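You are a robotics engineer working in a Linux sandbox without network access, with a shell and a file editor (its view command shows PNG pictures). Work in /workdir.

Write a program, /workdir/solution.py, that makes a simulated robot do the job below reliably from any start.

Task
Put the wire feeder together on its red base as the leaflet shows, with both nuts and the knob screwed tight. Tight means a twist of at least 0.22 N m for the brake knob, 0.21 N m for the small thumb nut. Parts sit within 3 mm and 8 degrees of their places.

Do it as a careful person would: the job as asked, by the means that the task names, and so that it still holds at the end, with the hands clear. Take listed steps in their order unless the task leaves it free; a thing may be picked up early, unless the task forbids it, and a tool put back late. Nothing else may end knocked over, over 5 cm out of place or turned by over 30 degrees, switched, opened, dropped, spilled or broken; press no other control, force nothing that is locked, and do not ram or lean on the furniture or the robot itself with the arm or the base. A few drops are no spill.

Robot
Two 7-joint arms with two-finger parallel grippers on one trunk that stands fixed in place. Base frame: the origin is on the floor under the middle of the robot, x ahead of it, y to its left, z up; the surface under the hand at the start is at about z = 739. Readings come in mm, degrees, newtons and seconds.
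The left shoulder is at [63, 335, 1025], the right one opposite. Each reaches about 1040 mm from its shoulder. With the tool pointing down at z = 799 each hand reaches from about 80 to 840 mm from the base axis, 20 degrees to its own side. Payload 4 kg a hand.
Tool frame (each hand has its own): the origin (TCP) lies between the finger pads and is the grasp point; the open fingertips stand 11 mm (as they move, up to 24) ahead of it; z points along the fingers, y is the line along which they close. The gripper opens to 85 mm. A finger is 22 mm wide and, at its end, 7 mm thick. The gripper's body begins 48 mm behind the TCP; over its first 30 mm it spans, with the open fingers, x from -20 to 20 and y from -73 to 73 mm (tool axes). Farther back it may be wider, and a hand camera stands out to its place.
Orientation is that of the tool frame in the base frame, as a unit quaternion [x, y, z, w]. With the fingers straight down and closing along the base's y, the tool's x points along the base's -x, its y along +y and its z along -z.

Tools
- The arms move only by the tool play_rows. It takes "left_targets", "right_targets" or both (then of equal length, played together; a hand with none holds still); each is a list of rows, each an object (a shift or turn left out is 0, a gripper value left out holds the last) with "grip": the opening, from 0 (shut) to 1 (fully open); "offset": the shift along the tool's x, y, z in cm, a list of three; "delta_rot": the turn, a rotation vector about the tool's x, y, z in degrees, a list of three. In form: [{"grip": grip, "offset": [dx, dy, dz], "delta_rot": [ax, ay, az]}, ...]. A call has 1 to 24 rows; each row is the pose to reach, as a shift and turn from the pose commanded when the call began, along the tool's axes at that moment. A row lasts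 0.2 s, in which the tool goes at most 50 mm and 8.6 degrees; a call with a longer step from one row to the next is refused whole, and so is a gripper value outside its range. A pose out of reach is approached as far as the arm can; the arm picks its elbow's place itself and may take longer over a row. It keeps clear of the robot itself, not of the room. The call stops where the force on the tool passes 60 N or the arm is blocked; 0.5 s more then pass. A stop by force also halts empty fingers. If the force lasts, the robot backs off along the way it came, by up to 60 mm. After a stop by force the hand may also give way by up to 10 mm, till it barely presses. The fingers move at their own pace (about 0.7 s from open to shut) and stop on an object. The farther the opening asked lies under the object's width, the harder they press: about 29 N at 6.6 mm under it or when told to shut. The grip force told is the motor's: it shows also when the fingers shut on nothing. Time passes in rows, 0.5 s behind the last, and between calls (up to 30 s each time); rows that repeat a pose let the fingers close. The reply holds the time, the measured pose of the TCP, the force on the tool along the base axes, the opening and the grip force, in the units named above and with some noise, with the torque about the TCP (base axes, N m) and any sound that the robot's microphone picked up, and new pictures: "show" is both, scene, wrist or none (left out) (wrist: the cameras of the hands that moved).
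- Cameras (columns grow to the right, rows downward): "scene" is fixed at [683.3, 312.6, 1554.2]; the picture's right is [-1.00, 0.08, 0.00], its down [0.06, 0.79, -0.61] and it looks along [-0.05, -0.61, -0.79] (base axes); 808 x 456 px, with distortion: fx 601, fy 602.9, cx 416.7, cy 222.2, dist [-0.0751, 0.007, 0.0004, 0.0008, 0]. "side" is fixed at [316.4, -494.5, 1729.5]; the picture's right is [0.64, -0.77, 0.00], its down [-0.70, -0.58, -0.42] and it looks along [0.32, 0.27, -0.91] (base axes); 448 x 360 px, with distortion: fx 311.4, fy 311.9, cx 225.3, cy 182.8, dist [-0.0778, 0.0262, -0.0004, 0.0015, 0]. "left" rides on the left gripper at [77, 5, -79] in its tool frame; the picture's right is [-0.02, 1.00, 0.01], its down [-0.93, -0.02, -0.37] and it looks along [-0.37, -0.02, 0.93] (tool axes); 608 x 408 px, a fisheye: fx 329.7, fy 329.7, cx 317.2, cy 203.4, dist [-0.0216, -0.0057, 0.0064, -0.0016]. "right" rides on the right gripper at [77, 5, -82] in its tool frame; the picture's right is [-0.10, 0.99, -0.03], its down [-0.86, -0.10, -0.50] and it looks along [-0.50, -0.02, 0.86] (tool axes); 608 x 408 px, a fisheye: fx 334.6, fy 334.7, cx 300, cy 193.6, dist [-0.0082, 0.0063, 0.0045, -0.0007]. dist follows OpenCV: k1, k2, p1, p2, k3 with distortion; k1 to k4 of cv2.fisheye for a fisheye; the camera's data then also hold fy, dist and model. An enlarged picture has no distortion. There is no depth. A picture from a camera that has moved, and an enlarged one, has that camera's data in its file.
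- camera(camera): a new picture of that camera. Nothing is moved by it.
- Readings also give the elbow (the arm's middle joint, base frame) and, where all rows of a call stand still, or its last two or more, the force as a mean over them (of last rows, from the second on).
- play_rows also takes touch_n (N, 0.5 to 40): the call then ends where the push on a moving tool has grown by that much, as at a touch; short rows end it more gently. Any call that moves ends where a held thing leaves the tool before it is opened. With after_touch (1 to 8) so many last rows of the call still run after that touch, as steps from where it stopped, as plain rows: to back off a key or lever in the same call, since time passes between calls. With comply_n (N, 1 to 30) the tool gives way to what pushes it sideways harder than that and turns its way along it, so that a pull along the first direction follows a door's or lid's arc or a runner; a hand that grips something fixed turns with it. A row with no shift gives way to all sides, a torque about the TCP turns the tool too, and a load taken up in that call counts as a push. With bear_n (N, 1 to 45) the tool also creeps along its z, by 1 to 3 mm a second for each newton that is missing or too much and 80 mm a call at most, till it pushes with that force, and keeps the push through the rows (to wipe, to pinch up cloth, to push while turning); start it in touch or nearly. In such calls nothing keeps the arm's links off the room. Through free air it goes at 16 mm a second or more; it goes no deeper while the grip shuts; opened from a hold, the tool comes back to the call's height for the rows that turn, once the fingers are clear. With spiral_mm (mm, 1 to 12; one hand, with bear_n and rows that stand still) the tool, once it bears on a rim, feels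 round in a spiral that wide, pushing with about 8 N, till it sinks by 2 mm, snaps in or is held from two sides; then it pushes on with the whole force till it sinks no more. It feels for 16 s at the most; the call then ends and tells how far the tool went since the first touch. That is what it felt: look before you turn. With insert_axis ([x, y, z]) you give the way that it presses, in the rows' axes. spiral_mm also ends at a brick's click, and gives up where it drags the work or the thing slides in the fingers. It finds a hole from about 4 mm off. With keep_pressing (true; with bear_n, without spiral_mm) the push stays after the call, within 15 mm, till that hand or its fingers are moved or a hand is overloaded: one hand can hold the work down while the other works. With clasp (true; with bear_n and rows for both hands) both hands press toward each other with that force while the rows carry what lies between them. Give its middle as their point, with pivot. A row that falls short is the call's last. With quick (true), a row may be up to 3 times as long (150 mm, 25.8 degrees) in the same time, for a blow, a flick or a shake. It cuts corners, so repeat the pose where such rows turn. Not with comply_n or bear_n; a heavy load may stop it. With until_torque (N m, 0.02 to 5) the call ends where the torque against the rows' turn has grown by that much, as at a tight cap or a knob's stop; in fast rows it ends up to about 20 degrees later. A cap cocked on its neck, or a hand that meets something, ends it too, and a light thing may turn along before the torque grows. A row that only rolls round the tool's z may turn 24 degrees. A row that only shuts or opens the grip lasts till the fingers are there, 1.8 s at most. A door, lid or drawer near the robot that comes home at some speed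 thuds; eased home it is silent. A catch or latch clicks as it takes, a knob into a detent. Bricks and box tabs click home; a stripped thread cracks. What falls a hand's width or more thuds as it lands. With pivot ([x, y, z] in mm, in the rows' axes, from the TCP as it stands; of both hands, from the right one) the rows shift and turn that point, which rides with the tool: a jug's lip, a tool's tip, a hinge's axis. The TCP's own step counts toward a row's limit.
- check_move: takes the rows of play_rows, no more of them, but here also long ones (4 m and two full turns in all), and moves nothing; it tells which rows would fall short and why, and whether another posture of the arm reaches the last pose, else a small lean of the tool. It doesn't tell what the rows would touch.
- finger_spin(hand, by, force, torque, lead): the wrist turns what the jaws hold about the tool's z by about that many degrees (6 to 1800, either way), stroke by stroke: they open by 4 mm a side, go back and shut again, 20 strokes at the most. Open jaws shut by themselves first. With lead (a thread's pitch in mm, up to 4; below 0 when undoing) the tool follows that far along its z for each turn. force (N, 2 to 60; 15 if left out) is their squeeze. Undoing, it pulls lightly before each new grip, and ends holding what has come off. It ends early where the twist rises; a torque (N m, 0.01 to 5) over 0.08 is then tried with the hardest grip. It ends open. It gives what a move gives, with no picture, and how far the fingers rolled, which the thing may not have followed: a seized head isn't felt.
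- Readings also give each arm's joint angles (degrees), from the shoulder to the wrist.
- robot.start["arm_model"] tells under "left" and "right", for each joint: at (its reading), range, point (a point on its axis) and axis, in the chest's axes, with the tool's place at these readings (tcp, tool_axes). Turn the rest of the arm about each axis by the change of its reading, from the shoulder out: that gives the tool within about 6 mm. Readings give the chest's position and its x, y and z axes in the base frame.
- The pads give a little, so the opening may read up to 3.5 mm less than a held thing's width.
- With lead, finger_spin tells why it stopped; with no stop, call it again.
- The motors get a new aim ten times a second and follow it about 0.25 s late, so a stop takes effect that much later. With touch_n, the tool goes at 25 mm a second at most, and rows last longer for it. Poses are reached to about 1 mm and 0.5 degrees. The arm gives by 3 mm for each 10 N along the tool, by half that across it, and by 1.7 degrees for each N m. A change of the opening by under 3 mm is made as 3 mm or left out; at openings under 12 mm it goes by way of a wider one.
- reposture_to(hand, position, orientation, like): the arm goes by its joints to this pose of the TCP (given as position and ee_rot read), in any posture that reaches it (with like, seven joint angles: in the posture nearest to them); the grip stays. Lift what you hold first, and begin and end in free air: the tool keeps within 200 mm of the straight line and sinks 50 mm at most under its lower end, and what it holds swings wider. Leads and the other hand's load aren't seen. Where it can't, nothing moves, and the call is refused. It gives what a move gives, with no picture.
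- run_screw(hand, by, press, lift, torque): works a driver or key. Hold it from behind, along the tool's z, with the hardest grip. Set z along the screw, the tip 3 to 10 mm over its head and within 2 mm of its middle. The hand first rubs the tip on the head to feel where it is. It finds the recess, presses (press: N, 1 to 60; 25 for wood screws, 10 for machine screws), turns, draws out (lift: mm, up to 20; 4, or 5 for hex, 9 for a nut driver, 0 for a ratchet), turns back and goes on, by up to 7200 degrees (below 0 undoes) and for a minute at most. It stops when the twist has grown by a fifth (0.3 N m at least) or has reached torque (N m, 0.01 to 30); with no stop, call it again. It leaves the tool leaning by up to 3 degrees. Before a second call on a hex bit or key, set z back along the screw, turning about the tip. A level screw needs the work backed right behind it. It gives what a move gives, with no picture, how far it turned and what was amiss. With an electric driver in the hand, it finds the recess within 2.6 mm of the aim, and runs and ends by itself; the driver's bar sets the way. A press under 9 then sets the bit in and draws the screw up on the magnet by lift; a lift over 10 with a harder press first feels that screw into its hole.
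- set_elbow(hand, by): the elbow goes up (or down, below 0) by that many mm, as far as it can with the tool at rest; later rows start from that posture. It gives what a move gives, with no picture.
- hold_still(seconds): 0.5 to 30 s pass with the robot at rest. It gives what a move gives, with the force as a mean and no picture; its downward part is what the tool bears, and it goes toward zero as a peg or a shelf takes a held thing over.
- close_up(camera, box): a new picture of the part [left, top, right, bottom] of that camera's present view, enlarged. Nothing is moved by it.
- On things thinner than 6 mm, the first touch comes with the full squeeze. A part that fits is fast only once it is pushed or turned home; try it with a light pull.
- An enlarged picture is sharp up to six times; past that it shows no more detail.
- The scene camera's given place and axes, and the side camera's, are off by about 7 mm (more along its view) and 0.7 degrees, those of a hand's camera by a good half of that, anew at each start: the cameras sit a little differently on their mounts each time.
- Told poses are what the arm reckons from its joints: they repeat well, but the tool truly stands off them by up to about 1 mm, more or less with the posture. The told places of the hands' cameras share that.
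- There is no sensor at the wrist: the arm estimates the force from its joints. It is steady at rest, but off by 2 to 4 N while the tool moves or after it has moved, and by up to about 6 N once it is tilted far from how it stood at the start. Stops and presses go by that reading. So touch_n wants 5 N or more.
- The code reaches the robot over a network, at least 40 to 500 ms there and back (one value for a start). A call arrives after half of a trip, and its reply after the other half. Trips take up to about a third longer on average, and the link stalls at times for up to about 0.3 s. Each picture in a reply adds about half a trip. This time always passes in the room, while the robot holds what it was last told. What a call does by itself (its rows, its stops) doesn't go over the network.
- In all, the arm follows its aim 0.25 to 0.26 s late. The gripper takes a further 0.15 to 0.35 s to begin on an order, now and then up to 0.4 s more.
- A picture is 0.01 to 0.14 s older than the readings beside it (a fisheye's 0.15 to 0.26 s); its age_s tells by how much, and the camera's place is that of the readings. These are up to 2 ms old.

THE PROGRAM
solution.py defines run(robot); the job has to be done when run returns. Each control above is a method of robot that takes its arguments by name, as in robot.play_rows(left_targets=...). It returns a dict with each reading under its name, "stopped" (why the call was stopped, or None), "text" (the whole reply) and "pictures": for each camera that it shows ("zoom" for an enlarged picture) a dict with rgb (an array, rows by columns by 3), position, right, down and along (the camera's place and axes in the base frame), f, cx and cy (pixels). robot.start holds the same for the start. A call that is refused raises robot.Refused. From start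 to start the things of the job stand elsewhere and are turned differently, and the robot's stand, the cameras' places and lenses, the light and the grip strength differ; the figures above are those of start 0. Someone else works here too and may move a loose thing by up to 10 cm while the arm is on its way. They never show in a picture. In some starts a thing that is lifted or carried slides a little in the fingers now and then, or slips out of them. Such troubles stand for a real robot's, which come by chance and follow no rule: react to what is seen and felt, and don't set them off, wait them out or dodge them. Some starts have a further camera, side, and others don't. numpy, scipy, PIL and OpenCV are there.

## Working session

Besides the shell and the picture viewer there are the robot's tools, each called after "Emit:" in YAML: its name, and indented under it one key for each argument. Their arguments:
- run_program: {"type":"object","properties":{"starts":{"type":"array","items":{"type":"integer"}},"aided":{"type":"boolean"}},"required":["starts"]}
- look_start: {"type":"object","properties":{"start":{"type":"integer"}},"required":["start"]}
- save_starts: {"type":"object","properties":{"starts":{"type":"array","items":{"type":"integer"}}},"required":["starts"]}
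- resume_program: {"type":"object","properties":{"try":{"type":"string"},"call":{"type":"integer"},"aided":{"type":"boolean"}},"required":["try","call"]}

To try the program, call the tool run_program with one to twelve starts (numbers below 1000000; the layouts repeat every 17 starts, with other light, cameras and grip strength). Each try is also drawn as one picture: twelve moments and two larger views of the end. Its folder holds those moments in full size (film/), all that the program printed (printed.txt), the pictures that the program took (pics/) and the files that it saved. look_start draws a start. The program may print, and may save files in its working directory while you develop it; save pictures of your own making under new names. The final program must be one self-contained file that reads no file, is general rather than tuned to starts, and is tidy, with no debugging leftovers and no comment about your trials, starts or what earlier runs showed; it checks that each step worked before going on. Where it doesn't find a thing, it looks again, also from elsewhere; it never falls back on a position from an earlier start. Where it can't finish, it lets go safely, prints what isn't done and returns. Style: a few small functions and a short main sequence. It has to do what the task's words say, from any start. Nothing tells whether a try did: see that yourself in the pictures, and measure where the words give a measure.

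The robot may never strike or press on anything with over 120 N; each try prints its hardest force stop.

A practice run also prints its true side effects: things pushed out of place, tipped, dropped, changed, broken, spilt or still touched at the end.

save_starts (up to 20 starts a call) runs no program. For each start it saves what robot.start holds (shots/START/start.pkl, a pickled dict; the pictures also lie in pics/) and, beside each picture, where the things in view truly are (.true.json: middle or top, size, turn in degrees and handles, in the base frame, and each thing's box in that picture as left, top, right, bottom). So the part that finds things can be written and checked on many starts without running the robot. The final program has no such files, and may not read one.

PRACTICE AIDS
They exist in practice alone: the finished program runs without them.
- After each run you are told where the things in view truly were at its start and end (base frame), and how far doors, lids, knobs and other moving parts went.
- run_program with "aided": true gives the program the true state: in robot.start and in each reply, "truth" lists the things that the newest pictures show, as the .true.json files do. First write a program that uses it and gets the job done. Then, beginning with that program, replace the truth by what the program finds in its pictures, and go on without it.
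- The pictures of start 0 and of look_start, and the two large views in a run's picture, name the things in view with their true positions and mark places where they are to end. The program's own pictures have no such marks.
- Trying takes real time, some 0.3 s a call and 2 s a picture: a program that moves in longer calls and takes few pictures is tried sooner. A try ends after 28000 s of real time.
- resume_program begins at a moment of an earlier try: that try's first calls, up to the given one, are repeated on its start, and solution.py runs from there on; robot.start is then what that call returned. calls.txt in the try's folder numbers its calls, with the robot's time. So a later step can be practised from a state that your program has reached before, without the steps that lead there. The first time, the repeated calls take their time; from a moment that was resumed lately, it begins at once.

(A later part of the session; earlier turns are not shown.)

```bash
cd /workdir && ls && wc -l src/* && cat dev/build.sh && cat dev/dbg.py && cat dev/lg.py
```

```text
data
dev
pics
runs
shots
solution.py
src
src_v1
src_v2
start0
view
  101 src/10_geometry.py
  112 src/20_kit.py
  175 src/30_view.py
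  171 src/40_hand.py
   73 src/50_base.py
   79 src/60_room.py
   81 src/70_parts.py
  201 src/80_bench.py
  228 src/90_planning.py
  192 src/92_handling.py
   57 src/99_main.py
 1470 total
#!/bin/sh
# usage: build.sh [extra files appended after src]
cd /workdir; cat src/*.py > dev/sol.py; cat src/*.py "$@" > solution.py


# ================= DEBUG WRAPPERS (development only)
import time as _time, traceback as _tb, pickle as _pk
np.set_printoptions(suppress=True, linewidth=220, precision=2)
_S = {"n": 0, "t": 0, "log": None, "truth": None, "sup": None}
def _log(*a):
    if _S["log"] is None: _S["log"] = open("log.txt", "w")
    print(f"c{_S['n']} z{len(_LOOKS) - 1}", *" ".join(map(str, a)).replace("[ ", "[").split(" "), file=_S["log"], flush=True) if "Traceback" in str(a) else print(f"c{_S['n']} z{len(_LOOKS) - 1}", " ".join(" ".join(map(str, a)).split()).replace("[ ", "[").replace(" ]", "]"), file=_S["log"], flush=True)
def _rv(T): return Rotation.from_matrix(T[:3, :3] / norm(T[:3, 0])).as_rotvec(degrees=True)
class _Robot:
    def __init__(s, r): s._r = r; s.start = r.start; s.Refused = r.Refused
    def __getattr__(s, name):
        f = getattr(s._r, name)
        def g(**k):
            try: rep = f(**k)
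            except s.Refused as e:
                _log("REFUSED", name, str(e)[:300], _S["rep"]["right_joint angles"], np.array(k.get("like", [])), np.array(k.get("position", []))); raise
            _S["n"] += 1; _S["t"] = rep.get("time", _S["t"]); _S["rep"] = {**_S.get("rep", {}), **rep}
            if rep.get("truth"): _S["truth"] = rep["truth"]
            if rep.get("stopped"): _log("   stop:", name, str(rep["stopped"]).split(";")[0][:160], np.array(rep["right_position"]), np.array(rep["right_wrist_force"]), "w", rep["right_width"])
            for line in rep["text"].splitlines():
                if "sound" in line.lower() or "heard" in line.lower(): _log("   SOUND", line[:160])
            b = _S.get("bench")
            if b is not None and hasattr(b, "walls") and "right_elbow" in rep:
                d = b.walls[0] @ (*rep["right_elbow"][:2], 1)
                _S["least"] = min(_S.get("least", 999), d)
                if d < _S.get("elbow", 115) - 5: _S["elbow"] = d; _log("   ELBOW near wall", round(d), rep["right_elbow"], rep["right_joint angles"])
            return rep
        return g
def _safe(f, *a):
    try: return f and f(*a)
    except Exception as e: _log("hook error", repr(e))
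def _wrap(owner, name, after=None, before=None):
    f = owner[name] if isinstance(owner, dict) else getattr(owner, name)
    def g(*a, **k):
        pre = _safe(before, *a); r = f(*a, **k)
        try:
            if after: after(r, pre, *a)
        except Exception as e: _log("hook error", name, repr(e))
        return r
    owner.__setitem__(name, g) if isinstance(owner, dict) else setattr(owner, name, g)
_G = globals()
_wrap(_G, "fit_outlines", lambda r, p, *a, **k: (_S.__setitem__("sup", r[1]), _S.setdefault("sups", []).append(r[1])))
_wrap(Bench, "__init__", lambda r, p, b, *a: _S.__setitem__("bench", b))
_wrap(Bench, "survey", lambda r, p, b, *a: _log("survey base", b.base[:3, 3], round(bearing(b.base[:, 0]), 2), round(b.scale, 4), "parts",
      " ".join(f"{q.kind.name.split()[-1]}({q.T[0,3]:.0f},{q.T[1,3]:.0f}){'' if q.way_up == 1 else '!'}{'' if q.bottom < b.table + 2 else f'^{q.bottom - b.table:.0f}'}" for q in sorted(b.loose, key=lambda q: LEAFLET.index(q.kind)))))
def _pre_inspect(b, q): _S["sups"] = []; return q.T.copy()
_wrap(Bench, "inspect", lambda r, p, b, q: _log("  inspect", q.T[:2, 3], "moved", (q.T - p)[:2, 3], "up", q.way_up, "sup", *sorted(_S["sups"], key=lambda s: -s.mean())[:1], r), _pre_inspect)
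_wrap(Bench, "check_base", lambda r, p, b, *a: _log("  base d", (b.base - p)[:2, 3], round(bearing(b.base[:, 0]) - bearing(p[:, 0]), 2), "sup", _S["sup"], r), lambda b, *a: b.base.copy())
_wrap(_G, "check_load", lambda r, p, b: _log("  load d", (b.hold.load.T - p)[:3, 3], _rv(b.hold.load.T @ inv(p)), "sup", _S["sup"], "w", round(b.hand.width - b.hold.width, 1), r), lambda b: b.hold.load.T.copy())
_wrap(_G, "take", None, lambda b, q, h: _log("  take tilt", round(math.degrees(math.asin(h.T[2, 0]))), "bank", round(math.degrees(math.asin(h.T[2, 1]))), "open", round(h.opening - h.width, 1), "q", b.hand.posture(h.T).round()))
_wrap(_G, "slide", None, lambda h, q, hold, g: _log("  SLIDE", (g.T - q.T)[:2, 3], "tilt", round(math.degrees(math.asin(hold.T[2, 0])))))
_wrap(_G, "set_down", None, lambda b, q: _log("  set_down", q.T[:3, 3], q.way_up))
_wrap(_G, "put_on", lambda r, p, b, *a: _log("  put_on: over seat", round(b.hand.T[2, 3] - r, 2)))
_wrap(_G, "regrip", None, lambda b, *a: _log("    stroke", _S["rep"]["right_ft_torque"][2], "z", round(b.hand.T[2, 3], 1), "F", _S["rep"]["right_wrist_force"], "w", b.hand.width, _S["rep"]["right_gripper_force"], "q", b.hand.joints))
_wrap(_G, "tighten", lambda r, p, *a: _log("  screwed", r, "calls", _S["n"] - p, "grip", _S["rep"]["right_gripper_force"]), lambda *a: _S["n"])
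_wrap(_G, "fit_outlines", lambda r, p, *a, **k: _S.__setitem__("fitT", r[0]))
_wrap(_G, "sits", lambda r, p, b, k, seat: _log("  height", np.round(_S["fitT"][2, 3] - (b.base @ seat)[2, 3], 2), "sup", _S["sup"], r))
_wrap(_G, "fit_part", None, lambda b, k, pl: _log(k.name.upper(), pl))
def _pre_hunt(b, k, m): _S["hunt"] = LEAFLET.index(k); _save_state(b, k, None); _log("hunt", k.name, "strangers", *(f"{w:.2f}({p[0]:.0f},{p[1]:.0f})" for w, p in b.strangers[:4]))
_wrap(Bench, "hunt", None, _pre_hunt)
def _searched(r, n, b, k, spot):
    m, q = (best_first(r) or [(0, None)])[0]
    _log("  search", spot[:2].round(), len(_LOOKS) - n, "views:", *((round(m, 2), q.T[:2, 3].round(), "up", round(q.bottom - b.table, 1), "lean", round(math.degrees(math.acos(unit(q.T[:3, 2])[2])))) if q else ()))
_wrap(Bench, "search", _searched, lambda *a: len(_LOOKS))
_Sinit = Setback.__init__
Setback.__init__ = lambda s, m: (_log("SETBACK", m, *_S.get("sups", [])[-2:]), _Sinit(s, m))[1]
def _near(p, r=12):
    t = _S["rep"].get("truth") or []; t = t["things"] if isinstance(t, dict) else t
    return [x for x in t if norm(np.array(x["centre"]) - p) < r and x["name"] != "feeder base"]
def _true_load(r, p, b):
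    for x in _near(moved(b.hand.T, p[:3, 3]), 15): _log(".true load", moved(inv(b.hand.T), x["centre"]) - p[:3, 3], "tilt", x["tilt"])
_wrap(_G, "check_load", _true_load, lambda b: b.hold.load.T.copy())
_LOOKS = []
def _glide(r, p, h, T, *a, **k):
    import sys
    _log(".glide", sys._getframe(2).f_code.co_name, "off", (h.T - T)[:3, 3], "rot", _rv(h.T @ inv(T)), "F", _S["rep"]["right_wrist_force"], "q3", h.joints[2])
_wrap(Hand, "glide_to", _glide)
def _save_state(b, k, pl):
    pk = lambda L: [(LEAFLET.index(q.kind), q.T) for q in L]
    d = dict(b.__dict__, loose=pk(b.loose), fitted=pk(b.fitted), hold=None, views=None, chart=None, clutter=None if b.clutter is None else np.float16(b.clutter[::2, ::2]), hand={a: v for a, v in b.hand.__dict__.items() if a != "robot"})
    if b.base is not None: d["others"] = b.others.astype(np.float32); _pk.dump(d, open(f"state{_S['n']}.pkl", "wb"))
_wrap(_G, "fit_part", None, _save_state)
def _note_look(v, p, h, *a):
    import sys
    f = sys._getframe(2); b = _S["bench"]; L = f.f_locals
    pk = lambda q: (LEAFLET.index(q.kind), q.T.copy()) if q is not None else None
    _LOOKS.append(dict(why=f.f_code.co_name, call=_S["n"], width=h.width, correction=h.correction, tint=h.tint, doubt=h.doubt, base=b.base, part=pk(L.get("part")), spot=L.get("spot"), hunt=_S.get("hunt"), loose=[pk(q) for q in b.loose], seat=L.get("seat"),
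                       load=pk(b.hold.load) if b.hold else None, fitted=[pk(q) for q in b.fitted], truth=_S["rep"].get("truth")))
_wrap(Hand, "look", _note_look)
_run = run
def run(robot):
    t0 = _time.process_time()
    _pk.dump(robot.start, open("start.pkl", "wb"))
    try: _run(_Robot(robot))
    except Exception: _log("CRASH", _tb.format_exc()); print(_tb.format_exc()[-300:])
    b = _S.get("bench")
    if b is not None and b.base is not None: _pk.dump((b.base, b.hand.correction), open("cal.pkl", "wb"))
    _pk.dump(_LOOKS, open("looks.pkl", "wb"))
    _log("END cpu", round(_time.process_time() - t0), "fitted", len(b.fitted) if b else None)
    print("fitted", len(b.fitted), "calls", _S["n"], "time", _S["t"], "elbow", round(_S.get("least", 0)))
# notable lines of logs
import sys,glob,re
num=lambda s:[float(x) for x in re.findall(r'-?\d+\.?\d*',s)]
for d in sorted(sum((glob.glob('/workdir/runs/'+a) for a in sys.argv[1:]),[]),key=lambda d:(d.split('_start')[0],int(d.split('start')[1]))):
    print('==',d.split('/')[-1]); head=''
    for l in open(d+'/log.txt'):
        l=l.rstrip(); w=l.split(' ',2)[-1]; B=[num(x) for x in re.findall(r'\[([^\]]*)\]',w)]
        if re.match(r'[A-Z ]+ \(',w): head=w.split(' (')[0].split()[-1]; continue
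        ok=False
        if w.startswith('inspect'): ok='up 1' in w and w.endswith('True') and max(sum(b)/len(b) for b in B[2:])>0.66
        if w.startswith('take'): ok=abs(num(w)[0])<45
        if w.startswith('base d'): ok=max(map(abs,B[0]))<1.6 and B[1][0]>0.7
        if w.startswith('load d'): ok=max(map(abs,B[0]+B[1]))<1.5 and B[2][0]>0.55
        if w.startswith('height'): ok=abs(num(w)[0])<2.2 and max(B[-1])>0.55
        if w.startswith('put_on'): ok=abs(num(w)[0])<1 or head in('NUT','KNOB')
        if w.startswith(('stroke','set_down','survey','.')): ok=True
        if w.startswith('stop') and head in('NUT','KNOB') and ('changed by as much' in w or 'torque grew' in w or 'sank' in w): ok=True
        if not re.match(r'c\d+ z',l): ok=not re.match(r'\w*(Error|Refused|Stop)',l)
        if not ok: print(' ',head,l.replace('the force on the tool changed by as much as was asked','TOUCH').replace('play_rows stopped in ','').replace(' (right hand)','').replace('; the commanded pose is now the measured one','').replace('it sank and bears again, or is held from two sides','SANK')[:150])
```

```bash
cd /workdir && cat src/90_planning.py
```

```text
# ---------------------------------------------------------------- choosing a grip

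HOVER = 50.0
TILTS = (0, 10, -10, 20, -20, 28, 35, -35, 42, 48, -42, 55, 60, 64)


@dataclass
class Leeway:
    """What is allowed in a grip."""
    tilts: tuple = TILTS
    offsets: tuple = (0,)   # how far beside the middle of the pads the part lies
    skews: tuple = (0,)     # how far the shutting fingers turn a part with flat sides
    plays: tuple = (14, 8)  # how much wider than the part they come down
    high: bool = False      # whether they may take it near its top
    room: float = 2.5       # the least free space round the hand


STRAIGHT, EASY, TILTED = Leeway(TILTS[:1]), Leeway(room=7), Leeway()
MAKESHIFT = Leeway(skews=tuple(range(-40, 41, 8)), high=True)
CRAMPED = Leeway(TILTS[:5], (0, -4, 4, -7.5, 7.5), skews=(0, -12, 12, -24, 24), plays=(8, 4), high=True, room=0.8)


@dataclass
class Hold:
    """A way to take a part. `load` is the part in the tool's frame once the fingers are shut.

    With no opening, the part is only pressed on and drawn along.
    """
    T: np.ndarray
    opening: float
    width: float
    load: Part

    def tool(self, part_pose):
        return part_pose @ inv(self.load.T)

    @property
    def landing_tilt(self):
        """The tool's tilt that sets the part down on a face, as near upright as the wrist allows."""
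        axis = self.load.T[:3, 0 if abs(self.load.T[1, 2]) > 0.7 else 2]
        tilts = wrapped(bearing((-axis[2], axis[0])) + np.array([0, 90, -90, 180]))
        return next(tilt for tilt in tilts if min(TILTS) - 1 < tilt < max(TILTS) + 1)

    @property
    def lands_way_up(self):
        return round((tool_pose((0, 0, 0), 0, self.landing_tilt) @ self.load.T)[2, 2])

    def leaves_room(self, part, obstacles):
        """Whether the shutting fingers take nothing else, and keep the part off its neighbours."""
        if obstacles.any_within(self.T, (-12, -self.opening / 2, -48), (12, self.opening / 2, fingertip(self.width))):
            return False
        before, after = (obstacles.distances(points, 5).min() for points in (part.points, moved(self.T, self.load.points)))
        return after > before - 0.5


def room_at(hand, obstacles, T, opening):
    """The free space for the hand as it comes straight down to T."""
    ends, shape = (T, lifted(T, HOVER)), hand_points(round(opening))
    if any(hand.posture(end) is None for end in ends) or obstacles.room(T, shape[::7]) < 0:
        return -math.inf
    return min(obstacles.room(end, shape) for end in ends)


def grips(hand, part, leeway):
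    """All grips on a part with what speaks against each, the plainest first."""
    kind, sides = part.kind, [(bearing(n) + 90, -math.degrees(math.asin(n[2]))) for n in part.normals if abs(n[2]) < 0.65]
    depth = kind.half[2] * norm(part.T[:3, 2]) - kind.toe if part.way_up == 1 else 2
    depths = [depth]
    if leeway.high and part.way_up == 1:
        depths = {min(depth, kind.half[2] - 3, most) for most in (7 - kind.half[2], depth)}
    ends = (0, -45, 45) if kind.half[0] > 60 and leeway.high else (0,)
    skews = [0] if kind.round and part.way_up else leeway.skews
    options = np.array([(*side, *rest) for side, *rest in
                        itertools.product(sides, leeway.tilts, depths, ends, leeway.offsets, skews, leeway.plays)])
    options = options[abs(options[:, 2] * options[:, 6]) < 800]  # tilted and skewed pads would ride up on the part
    flaws = abs(wrapped(options - (hand.outward(part.T[:, 3]), 0, 0, depth, 0, 0, 0, 14))) / (60, 8, 15, 8, 30, 4, 8, 2.5)
    return sorted(zip(flaws.sum(1) + flaws[:, 0] * flaws[:, 2], options.tolist()))


def hold_by(part, heading, bank, tilt, depth, end, offset, skew, play):
    points = part.points
    square = tool_pose(moved(part.T, (end, 0, 0)), heading) @ pose(turn=(bank, 0, 0)) @ pose((offset, 0, depth))
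    shut, turned = (square @ pose(turn=(0, 0, turn)) for turn in (skew, skew / 2))
    between, width = moved(inv(shut), points), np.ptp(points @ square[:3, 1])
    height = square[2, 3] - points[:, 2].min()
    corner = np.sign(tilt) * np.clip(11 - (height - 1.5) / max(abs(math.sin(math.radians(tilt))), 1e-6), 0, 11)
    lean = pose(turn=(0, tilt, 0)) @ pose((corner, 0, -fingertip(width)))
    opening = 2 * abs(between[abs(between[:, 0]) < 14, 1]).max() + play
    return Hold(shut @ lean, opening, width, Part(part.kind, inv(shut @ lean) @ turned @ inv(square) @ part.T))


def holds(hand, obstacles, part, leeway, righting=0):
    """The ways to grip a part by which it can be turned so many quarters toward upright, the best first."""
    found = []
    for flaws, grip in grips(hand, part, leeway):
        while found and found[-1][0] >= AMPLE - flaws:
            yield found.pop()[1]
        hold = hold_by(part, *grip)
        if hold.opening > FULLY_OPEN or hold.lands_way_up < part.way_up + righting:
            continue
        room = room_at(hand, obstacles, hold.T, hold.opening)
        if room >= leeway.room and hold.leaves_room(part, obstacles):
            found = sorted(found + [(room - flaws, hold)], key=lambda item: item[0])
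    yield from (hold for _, hold in reversed(found))


def over_base(bench, kind):
    """How far over its seat a part clears everything on the base."""
    return (82 - kind.seat) * bench.scale


def seating(bench, hold, seat):
    """Of the turns in which the part fits its seat, the best for the hand; None if it can manage none."""
    hand, kind, obstacles, found = bench.hand, hold.load.kind, bench.obstacles(), []
    turns = (0,) if kind.holes else (0, 180)
    if kind.round:
        turns = bearing(bench.base[:, 0]) - bearing(hold.tool(bench.base @ seat)[:, 0]) + np.arange(0, 360, 15)
    for turn in turns:
        T = hold.tool(bench.base @ seat @ pose(turn=(0, 0, turn)))
        if hand.posture(T) is not None and hand.posture(lifted(T, over_base(bench, kind))) is not None:
            room, roll = obstacles.room(T, hand_points(round(hold.width + 4))), hand.posture(T)[6]
            found.append((-abs(roll - STROKE / 2) if kind.turns else min(room, 6) - abs(roll) / 120, turn))
    return seat @ pose(turn=(0, 0, max(found)[1])) if found else None


def direct_hold(bench, obstacles, part, seat):
    upright = holds(bench.hand, obstacles, part, STRAIGHT) if part.upright else []
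    return next((hold for hold in itertools.islice(upright, 8) if seating(bench, hold, seat) is not None), None)


def free_spots(bench, obstacles, hold):
    """A few roomy places on the table for a held part, well within reach and not far out of its way."""
    spots = block(np.arange(max(bench.front, 400), 750, 10), np.arange(-650, 200, 10), [bench.table + 10])
    spots = spots[abs(norm(spots[:, :2] - bench.hand.shoulder[:2], axis=1) - 560) < 120]
    spots = spots[bench.off_plate(spots) & (norm(spots - hold.T[:3, 3], axis=1) > 45)]
    detour = norm(spots - hold.T[:3, 3], axis=1) + norm(spots - bench.base[:3, 3], axis=1)
    room = obstacles.distances(spots, hold.load.kind.half.max() + 55) - 0.05 * detour
    for _ in range(10):
        best = spots[room.argmax()]
        room[norm(spots - best, axis=1) < 60] = -math.inf
        yield best[:2]


def set_downs(bench, obstacles, hold):
    """Poses in which a held part can be set down."""
    shape = np.concatenate([hold.load.points, finger_blocks(hold.width)[0] + (0, 0, 1)])
    for turn, spot in itertools.product((0, -20, 20, -45, 45, -80, 80, -120, 120), free_spots(bench, obstacles, hold)):
        T = tool_pose((0, 0, 0), bench.hand.outward(spot) + turn, hold.landing_tilt)
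        T = nudged(T, (*(spot - (T @ hold.load.T)[:2, 3]), bench.table + 0.3 - moved(T, shape)[:, 2].min()))
        placed = Part(hold.load.kind, T @ hold.load.T)
        if room_at(bench.hand, obstacles, T, hold.opening) > 8 and obstacles.distances(placed.points, 30).min() > 20:
            yield placed


def turn_over(bench, obstacles, part):
    """A hold, and a pose to set the part down in, that turn it a quarter toward upright; None if there are none."""
    for hold in itertools.islice(holds(bench.hand, obstacles, part, TILTED, righting=1), 6 * (part.way_up < 1)):
        for placed in set_downs(bench, obstacles, hold):
            return hold, placed
    return None


def presses(hand, obstacles, part):
    """Tool poses with the shut fingertips on top of a part, the best first."""
    crown, found = part.points[part.points[:, 2] > part.top - 1], []
    middle = crown.mean(0)
    for turn, tilt, side in itertools.product(range(-150, 151, 15), (0, 15, 28, 42), block((0, -1, 1), (0, -1, 1), [0])):
        square = tool_pose(middle, hand.outward(middle) + turn)
        aim = moved(square, 20 * side)
        spot = middle + 0.85 * (crown[norm(crown - aim, axis=1).argmin()] - middle) * side.any()
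        T = nudged(square, spot - middle) @ pose(turn=(0, tilt, 0)) @ pose((9 * np.sign(tilt), 0, -fingertip(0)))
        if (room := room_at(hand, obstacles, T, 0)) > CRAMPED.room:
            found.append((room - tilt / 15 - abs(turn) / 60 - norm(side), T))
    return [T for _, T in best_first(found)]


def slide_ways(bench, obstacles, part):
    """Straight shifts along which a part touches nothing, first those that end in the open and within reach."""
    things, points, found = obstacles.tree.data, part.points[::3] * (1, 1, 0), []
    level = Obstacles(things[(things[:, 2] > part.T[2, 3] - 2) & (things[:, 2] < part.top + 20)] * (1, 1, 0), obstacles.walls, 0)
    least = level.distances(points, 4).min() - 1
    for way in lathe((1, 0)):
        for length in range(3, 120, 3):
            place, gap = part.T[:3, 3] + length * way, level.distances(points + length * way, 60).min()
            if gap < max(least, 0.3) or bench.off_plate(place) != bench.off_plate(part.T[:3, 3]) or place[0] < bench.front:
                break
            if length % 12 == 0:
                found.append((gap - 0.2 * length - 0.4 * max(0, norm((place - bench.hand.shoulder)[:2]) - 690), length * way))
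    return [shift for _, shift in best_first(found)]


def slide_out(bench, obstacles, part):
    """A way to draw a part along by its top, and a pose in which it can then be gripped; None if there are none."""
    hand, starts = bench.hand, presses(bench.hand, obstacles, part)[:20]
    for shift in slide_ways(bench, obstacles, part)[:30]:
        goal = Part(part.kind, nudged(part.T, shift))
        for T in starts:
            if all(room_at(hand, obstacles, nudged(T, share * shift), 0) > CRAMPED.room for share in np.linspace(1, 0, 16)):
                if next(holds(hand, obstacles, goal, TILTED), None):
                    return Hold(T, 0, 0, Part(part.kind, inv(T) @ part.T)), goal
                break
    return None


def relay(bench, obstacles, part, seat, leeway):
    """A hold, and a pose to set the part down in for a better one; None if there are none."""
    for hold in itertools.islice(holds(bench.hand, obstacles, part, leeway), 6):
        for placed in set_downs(bench, obstacles, hold):
            if direct_hold(bench, obstacles, placed, seat) or turn_over(bench, obstacles, placed):
                return hold, placed
    return None


def next_move(bench, part, seat):
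    """How to take the part, and where to set it down for a better grip (None if it can go straight to its seat)."""
    obstacles = bench.obstacles(without=part)
    if hold := direct_hold(bench, obstacles, part, seat):
        return hold, None
    lies_flat = np.ptp(part.points, axis=0).argmin() == 2 and abs(part.normals[:, 2]).max() > 0.995
    move = (turn_over(bench, obstacles, part) or relay(bench, obstacles, part, seat, EASY)
            or lies_flat and slide_out(bench, obstacles, part) or relay(bench, obstacles, part, seat, MAKESHIFT)
            or relay(bench, obstacles, part, seat, CRAMPED) or slide_out(bench, obstacles, part))
    if move is None:
        bench.false_leads.append(part.T)
        raise Setback(f"the hand cannot get at the {part.kind.name}")
    return move
```

```bash
cd /workdir && cat src/92_handling.py src/99_main.py
```

```text
# ---------------------------------------------------------------- handling the parts

STROKE = 120


def check_grip(bench):
    if not bench.holding:
        raise Setback(f"the {bench.hold.load.kind.name} is not in the fingers")


def check_load(bench):
    """Sees how far the part has slid in the fingers, and that it is still held straight."""
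    hand, load = bench.hand, bench.hold.load
    view = hand.look(moved(hand.aim, load.points), 14)
    check_grip(bench)
    T, support = fit_outlines([view], load.kind.outlines, lambda x: view.tool @ nudged(load.T, (0, *x)), (0.3, 3), (32, 16, 8, 5))
    if support.mean() > 0.6:
        load.T = inv(view.tool) @ T
    if support.mean() <= 0.6 or abs(hand.width - bench.hold.width) > 4 or load.top < fingertip(hand.width) - 1.5:
        raise Setback(f"the {load.kind.name} lies badly in the fingers")


def reach_down(hand, part, hold):
    hand.glide_to(lifted(hold.T, part.top - part.bottom + 5), step=5, touch_n=12)
    if not hand.stopped:
        hand.glide_to(hold.T, step=4, rest=1, touch_n=12)
    if apart(hand.T, hold.T) > 2.5:
        raise Setback(f"the fingers met something over the {part.kind.name}")


def slide(hand, part, hold, goal):
    reach_down(hand, part, hold)
    hand.glide_to(lifted(hold.T, -2), step=1, rest=2)
    hand.glide_to(lifted(hold.tool(goal.T), -2), step=3, rest=1, touch_n=12)
    part.T = nudged(part.T, (*(hand.aim - hold.T)[:2, 3], 0))
    hand.glide_to(lifted(hand.aim, HOVER), step=8)


def take(bench, part, hold):
    hand = bench.hand
    reach_down(hand, part, hold)
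    hand.grip(0)
    bench.loose.remove(part)
    bench.hold = hold
    if not bench.holding:
        let_go(bench, hold.opening, HOVER)
        raise Setback(f"the fingers did not get hold of the {part.kind.name}")
    hand.glide_to(lifted(hold.T, HOVER if part.bottom < bench.table + 2 else 1.5 * HOVER), step=5, touch_n=12)
    check_grip(bench)
    if hand.stopped:
        hand.glide_to(hold.T, step=4, touch_n=12)
        let_go(bench, hold.opening, HOVER)
        raise Setback(f"the {part.kind.name} is caught on something")


def let_go(bench, opening, rise):
    bench.hand.grip(opening)
    bench.hold = None
    bench.hand.glide_to(lifted(bench.hand.aim, rise), step=12)


def set_down(bench, placed):
    T = bench.hold.tool(placed.T)
    bench.travel(lifted(T, HOVER))
    check_grip(bench)
    bench.hand.glide_to(lifted(T, 8), step=5, touch_n=12)
    bench.hand.glide_to(T, step=2, rest=1, touch_n=8)
    let_go(bench, bench.hand.width + 10, HOVER)
    placed.T = lifted(placed.T, bench.table - placed.bottom)
    bench.loose.append(placed)


def fetch(bench, part, seat):
    """Gets the part into the hand so that it can go on its seat, by way of the table if need be."""
    settled = False
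    for _ in range(14):
        hold, stopover = next_move(bench, part, seat)
        bench.travel(lifted(hold.T, HOVER), hold.opening)
        if not settled:
            settled = bench.inspect(part)
        elif not hold.opening:
            slide(bench.hand, part, hold, stopover)
            settled = False
        else:
            take(bench, part, hold)
            if stopover is None:
                return
            set_down(bench, stopover)
            part, settled = stopover, False
    raise Setback(f"no good grip on the {part.kind.name}")


def hover_over(bench, seat):
    """Brings the held part over its seat, and returns the tool's pose for the seat itself."""
    for _ in range(2):
        place = seating(bench, bench.hold, seat)
        if place is None:
            raise Setback("the seat is out of reach")
        bench.travel(lifted(bench.hold.tool(bench.base @ place), over_base(bench, bench.hold.load.kind)))
        check_grip(bench)
        if bench.check_base(seat):
            check_load(bench)
            return bench.hold.tool(bench.base @ place)
        bench.survey()
    raise Setback("the base is not where it was seen")


def put_on(bench, seat):
    """Lowers the held part to its seat, or to the start of its thread; returns the tool's height for the seat."""
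    hand, kind = bench.hand, bench.hold.load.kind
    for _ in range(2):
        T = hover_over(bench, seat)
        home = T[2, 3]
        hand.glide_to(lifted(T, (kind.mouth - kind.seat) * bench.scale + 4), step=8, rest=4)
        for _ in range(8):
            before = hand.T[2, 3]
            hand.level_to(home - 1.2, step=1.2, rest=2, touch_n=7)
            check_grip(bench)
            if hand.T[2, 3] < home + kind.ride * bench.scale:
                return home
            if hand.T[2, 3] > before - 1 and not hand.feel_for_hole():
                break
        hand.level_to(home + over_base(bench, kind), step=5)
    raise Setback(f"the {kind.name} does not go on")


def rolling(angle, rows, sink=0.0):
    return [{"offset": [0, 0, round(sink * k / rows / 10, 2)], "delta_rot": [0, 0, round(angle * k / rows, 1)]}
            for k in range(1, rows + 1)]


def regrip(bench, heading, z):
    """Opens the fingers, rolls back to the heading at height z, and shuts them with the hardest grip."""
    hand = bench.hand
    back = rolling(wrapped(bearing(hand.aim[:, 0]) - heading), 7, hand.aim[2, 3] - z)
    hand.play([{"grip": (bench.hold.width + 8) / FULLY_OPEN}] + back + [{**back[-1], "grip": 0}])
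    hand.keep_elbow_in()
    check_grip(bench)


def run_down(bench, home):
    """Turns the held part stroke by stroke, and follows it down its thread."""
    hand, kind = bench.hand, bench.hold.load.kind
    heading, z = bearing(hand.aim[:, 0]), hand.T[2, 3] if kind.pitch else home
    for _ in range(kind.turns * 360 // STROKE):
        z = max(z - kind.pitch * STROKE / 360, home)
        hand.play(rolling(STROKE, 6, hand.aim[2, 3] - z))
        regrip(bench, heading, z)


def tighten(bench, home):
    """True once the nut or knob has stood the asked twist again and again."""
    hand, heading, firm = bench.hand, bearing(bench.hand.aim[:, 0]), 0
    for _ in range(24):
        hand.play(rolling(STROKE, 20), until_torque=bench.hold.load.kind.twist)
        firm += hand.stopped is not None
        if firm == 5:
            return True
        regrip(bench, heading, home)
    return False


def sits(bench, kind, seat):
    """Whether a part that was let go is seen down on its seat."""
    bench.check_base(seat)
    part = Part(kind, bench.base @ seat)
    view = bench.hand.look(part.points, 18)
    T, support = fit_outlines([view], kind.outlines, lambda x: lifted(part.T, x[0]), (3,), (24, 12, 6))
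    return support.max() + colour_likeness([view], part) > 0.8 and apart(T, part.T) < 3


def fit_part(bench, kind, place):
    """Puts one part on the base; False if it was screwed on but can't be shown to be home and tight."""
    parts = [part for part in bench.loose if part.kind is kind]
    if not parts:
        raise Setback(f"no {kind.name} is in sight")
    seat = pose((*place, kind.seat + kind.half[2]))
    fetch(bench, min(parts, key=lambda part: (bench.off_plate(part.points).all(), norm(part.T[:3, 3] - bench.hand.shoulder))), seat)
    home = put_on(bench, seat)
    if kind.turns:
        run_down(bench, home)
    else:
        bench.correct_level(bench.hand.T[2, 3] - home)
    tight = not kind.twist or tighten(bench, home)
    let_go(bench, bench.hand.width + 7, over_base(bench, kind))
    seated = sits(bench, kind, seat)
    if not seated and not kind.pitch:
        raise Setback(f"the {kind.name} is not seen on its seat")
    bench.fitted.append(Part(kind, seat))
    return tight and seated


# ---------------------------------------------------------------- the job

ATTEMPTS = 8


def free_hand(bench):
    """Draws the hand up after a setback; what it still holds is set down on the table."""
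    hand = bench.hand
    if not bench.holding:
        bench.hold = None
    hand.level_to(max(hand.aim[2, 3], TABLE_GUESS + 120), step=5, touch_n=15)
    if bench.hold:
        placed = next(set_downs(bench, bench.obstacles(), bench.hold), None)
        if placed is None:
            raise Setback("there is no room to set it down")
        set_down(bench, placed)


def persist(bench, kind, place):
    """One step of the leaflet, begun anew with a fresh look after each setback."""
    for attempt in range(ATTEMPTS):
        try:
            if attempt or bench.base is None:
                mishap = bench.hand.T[:3, 3]
                free_hand(bench)
                bench.survey(variant=attempt // 2)
                if lacks(bench.loose + bench.fitted, kind):
                    bench.hunt(kind, mishap)
            return fit_part(bench, kind, place)
        except Setback as setback:
            print(f"Setback: {setback}.")
    raise Setback(f"the {kind.name} could not be fitted")


def withdraw(bench):
    hand = bench.hand
    with contextlib.suppress(Setback):
        free_hand(bench)
    if bench.holding:
        hand.level_to(TABLE_GUESS, step=5, touch_n=8)
        let_go(bench, hand.width + 10, 2 * HOVER)
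    with contextlib.suppress(Setback):
        bench.retire()


def run(robot):
    bench = Bench(Hand(robot, "right"))
    not_done = [(kind, place) for kind in LEAFLET for place in kind.places]
    try:
        Hand(robot, "left").park()
        for step in list(not_done):
            if persist(bench, *step):
                not_done.remove(step)
    except Setback as setback:
        print(f"Giving up: {setback}.")
    withdraw(bench)
    print("Not done: " + ", ".join(kind.name for kind, _ in not_done) if not_done else "The feeder is put together and tight.")
```

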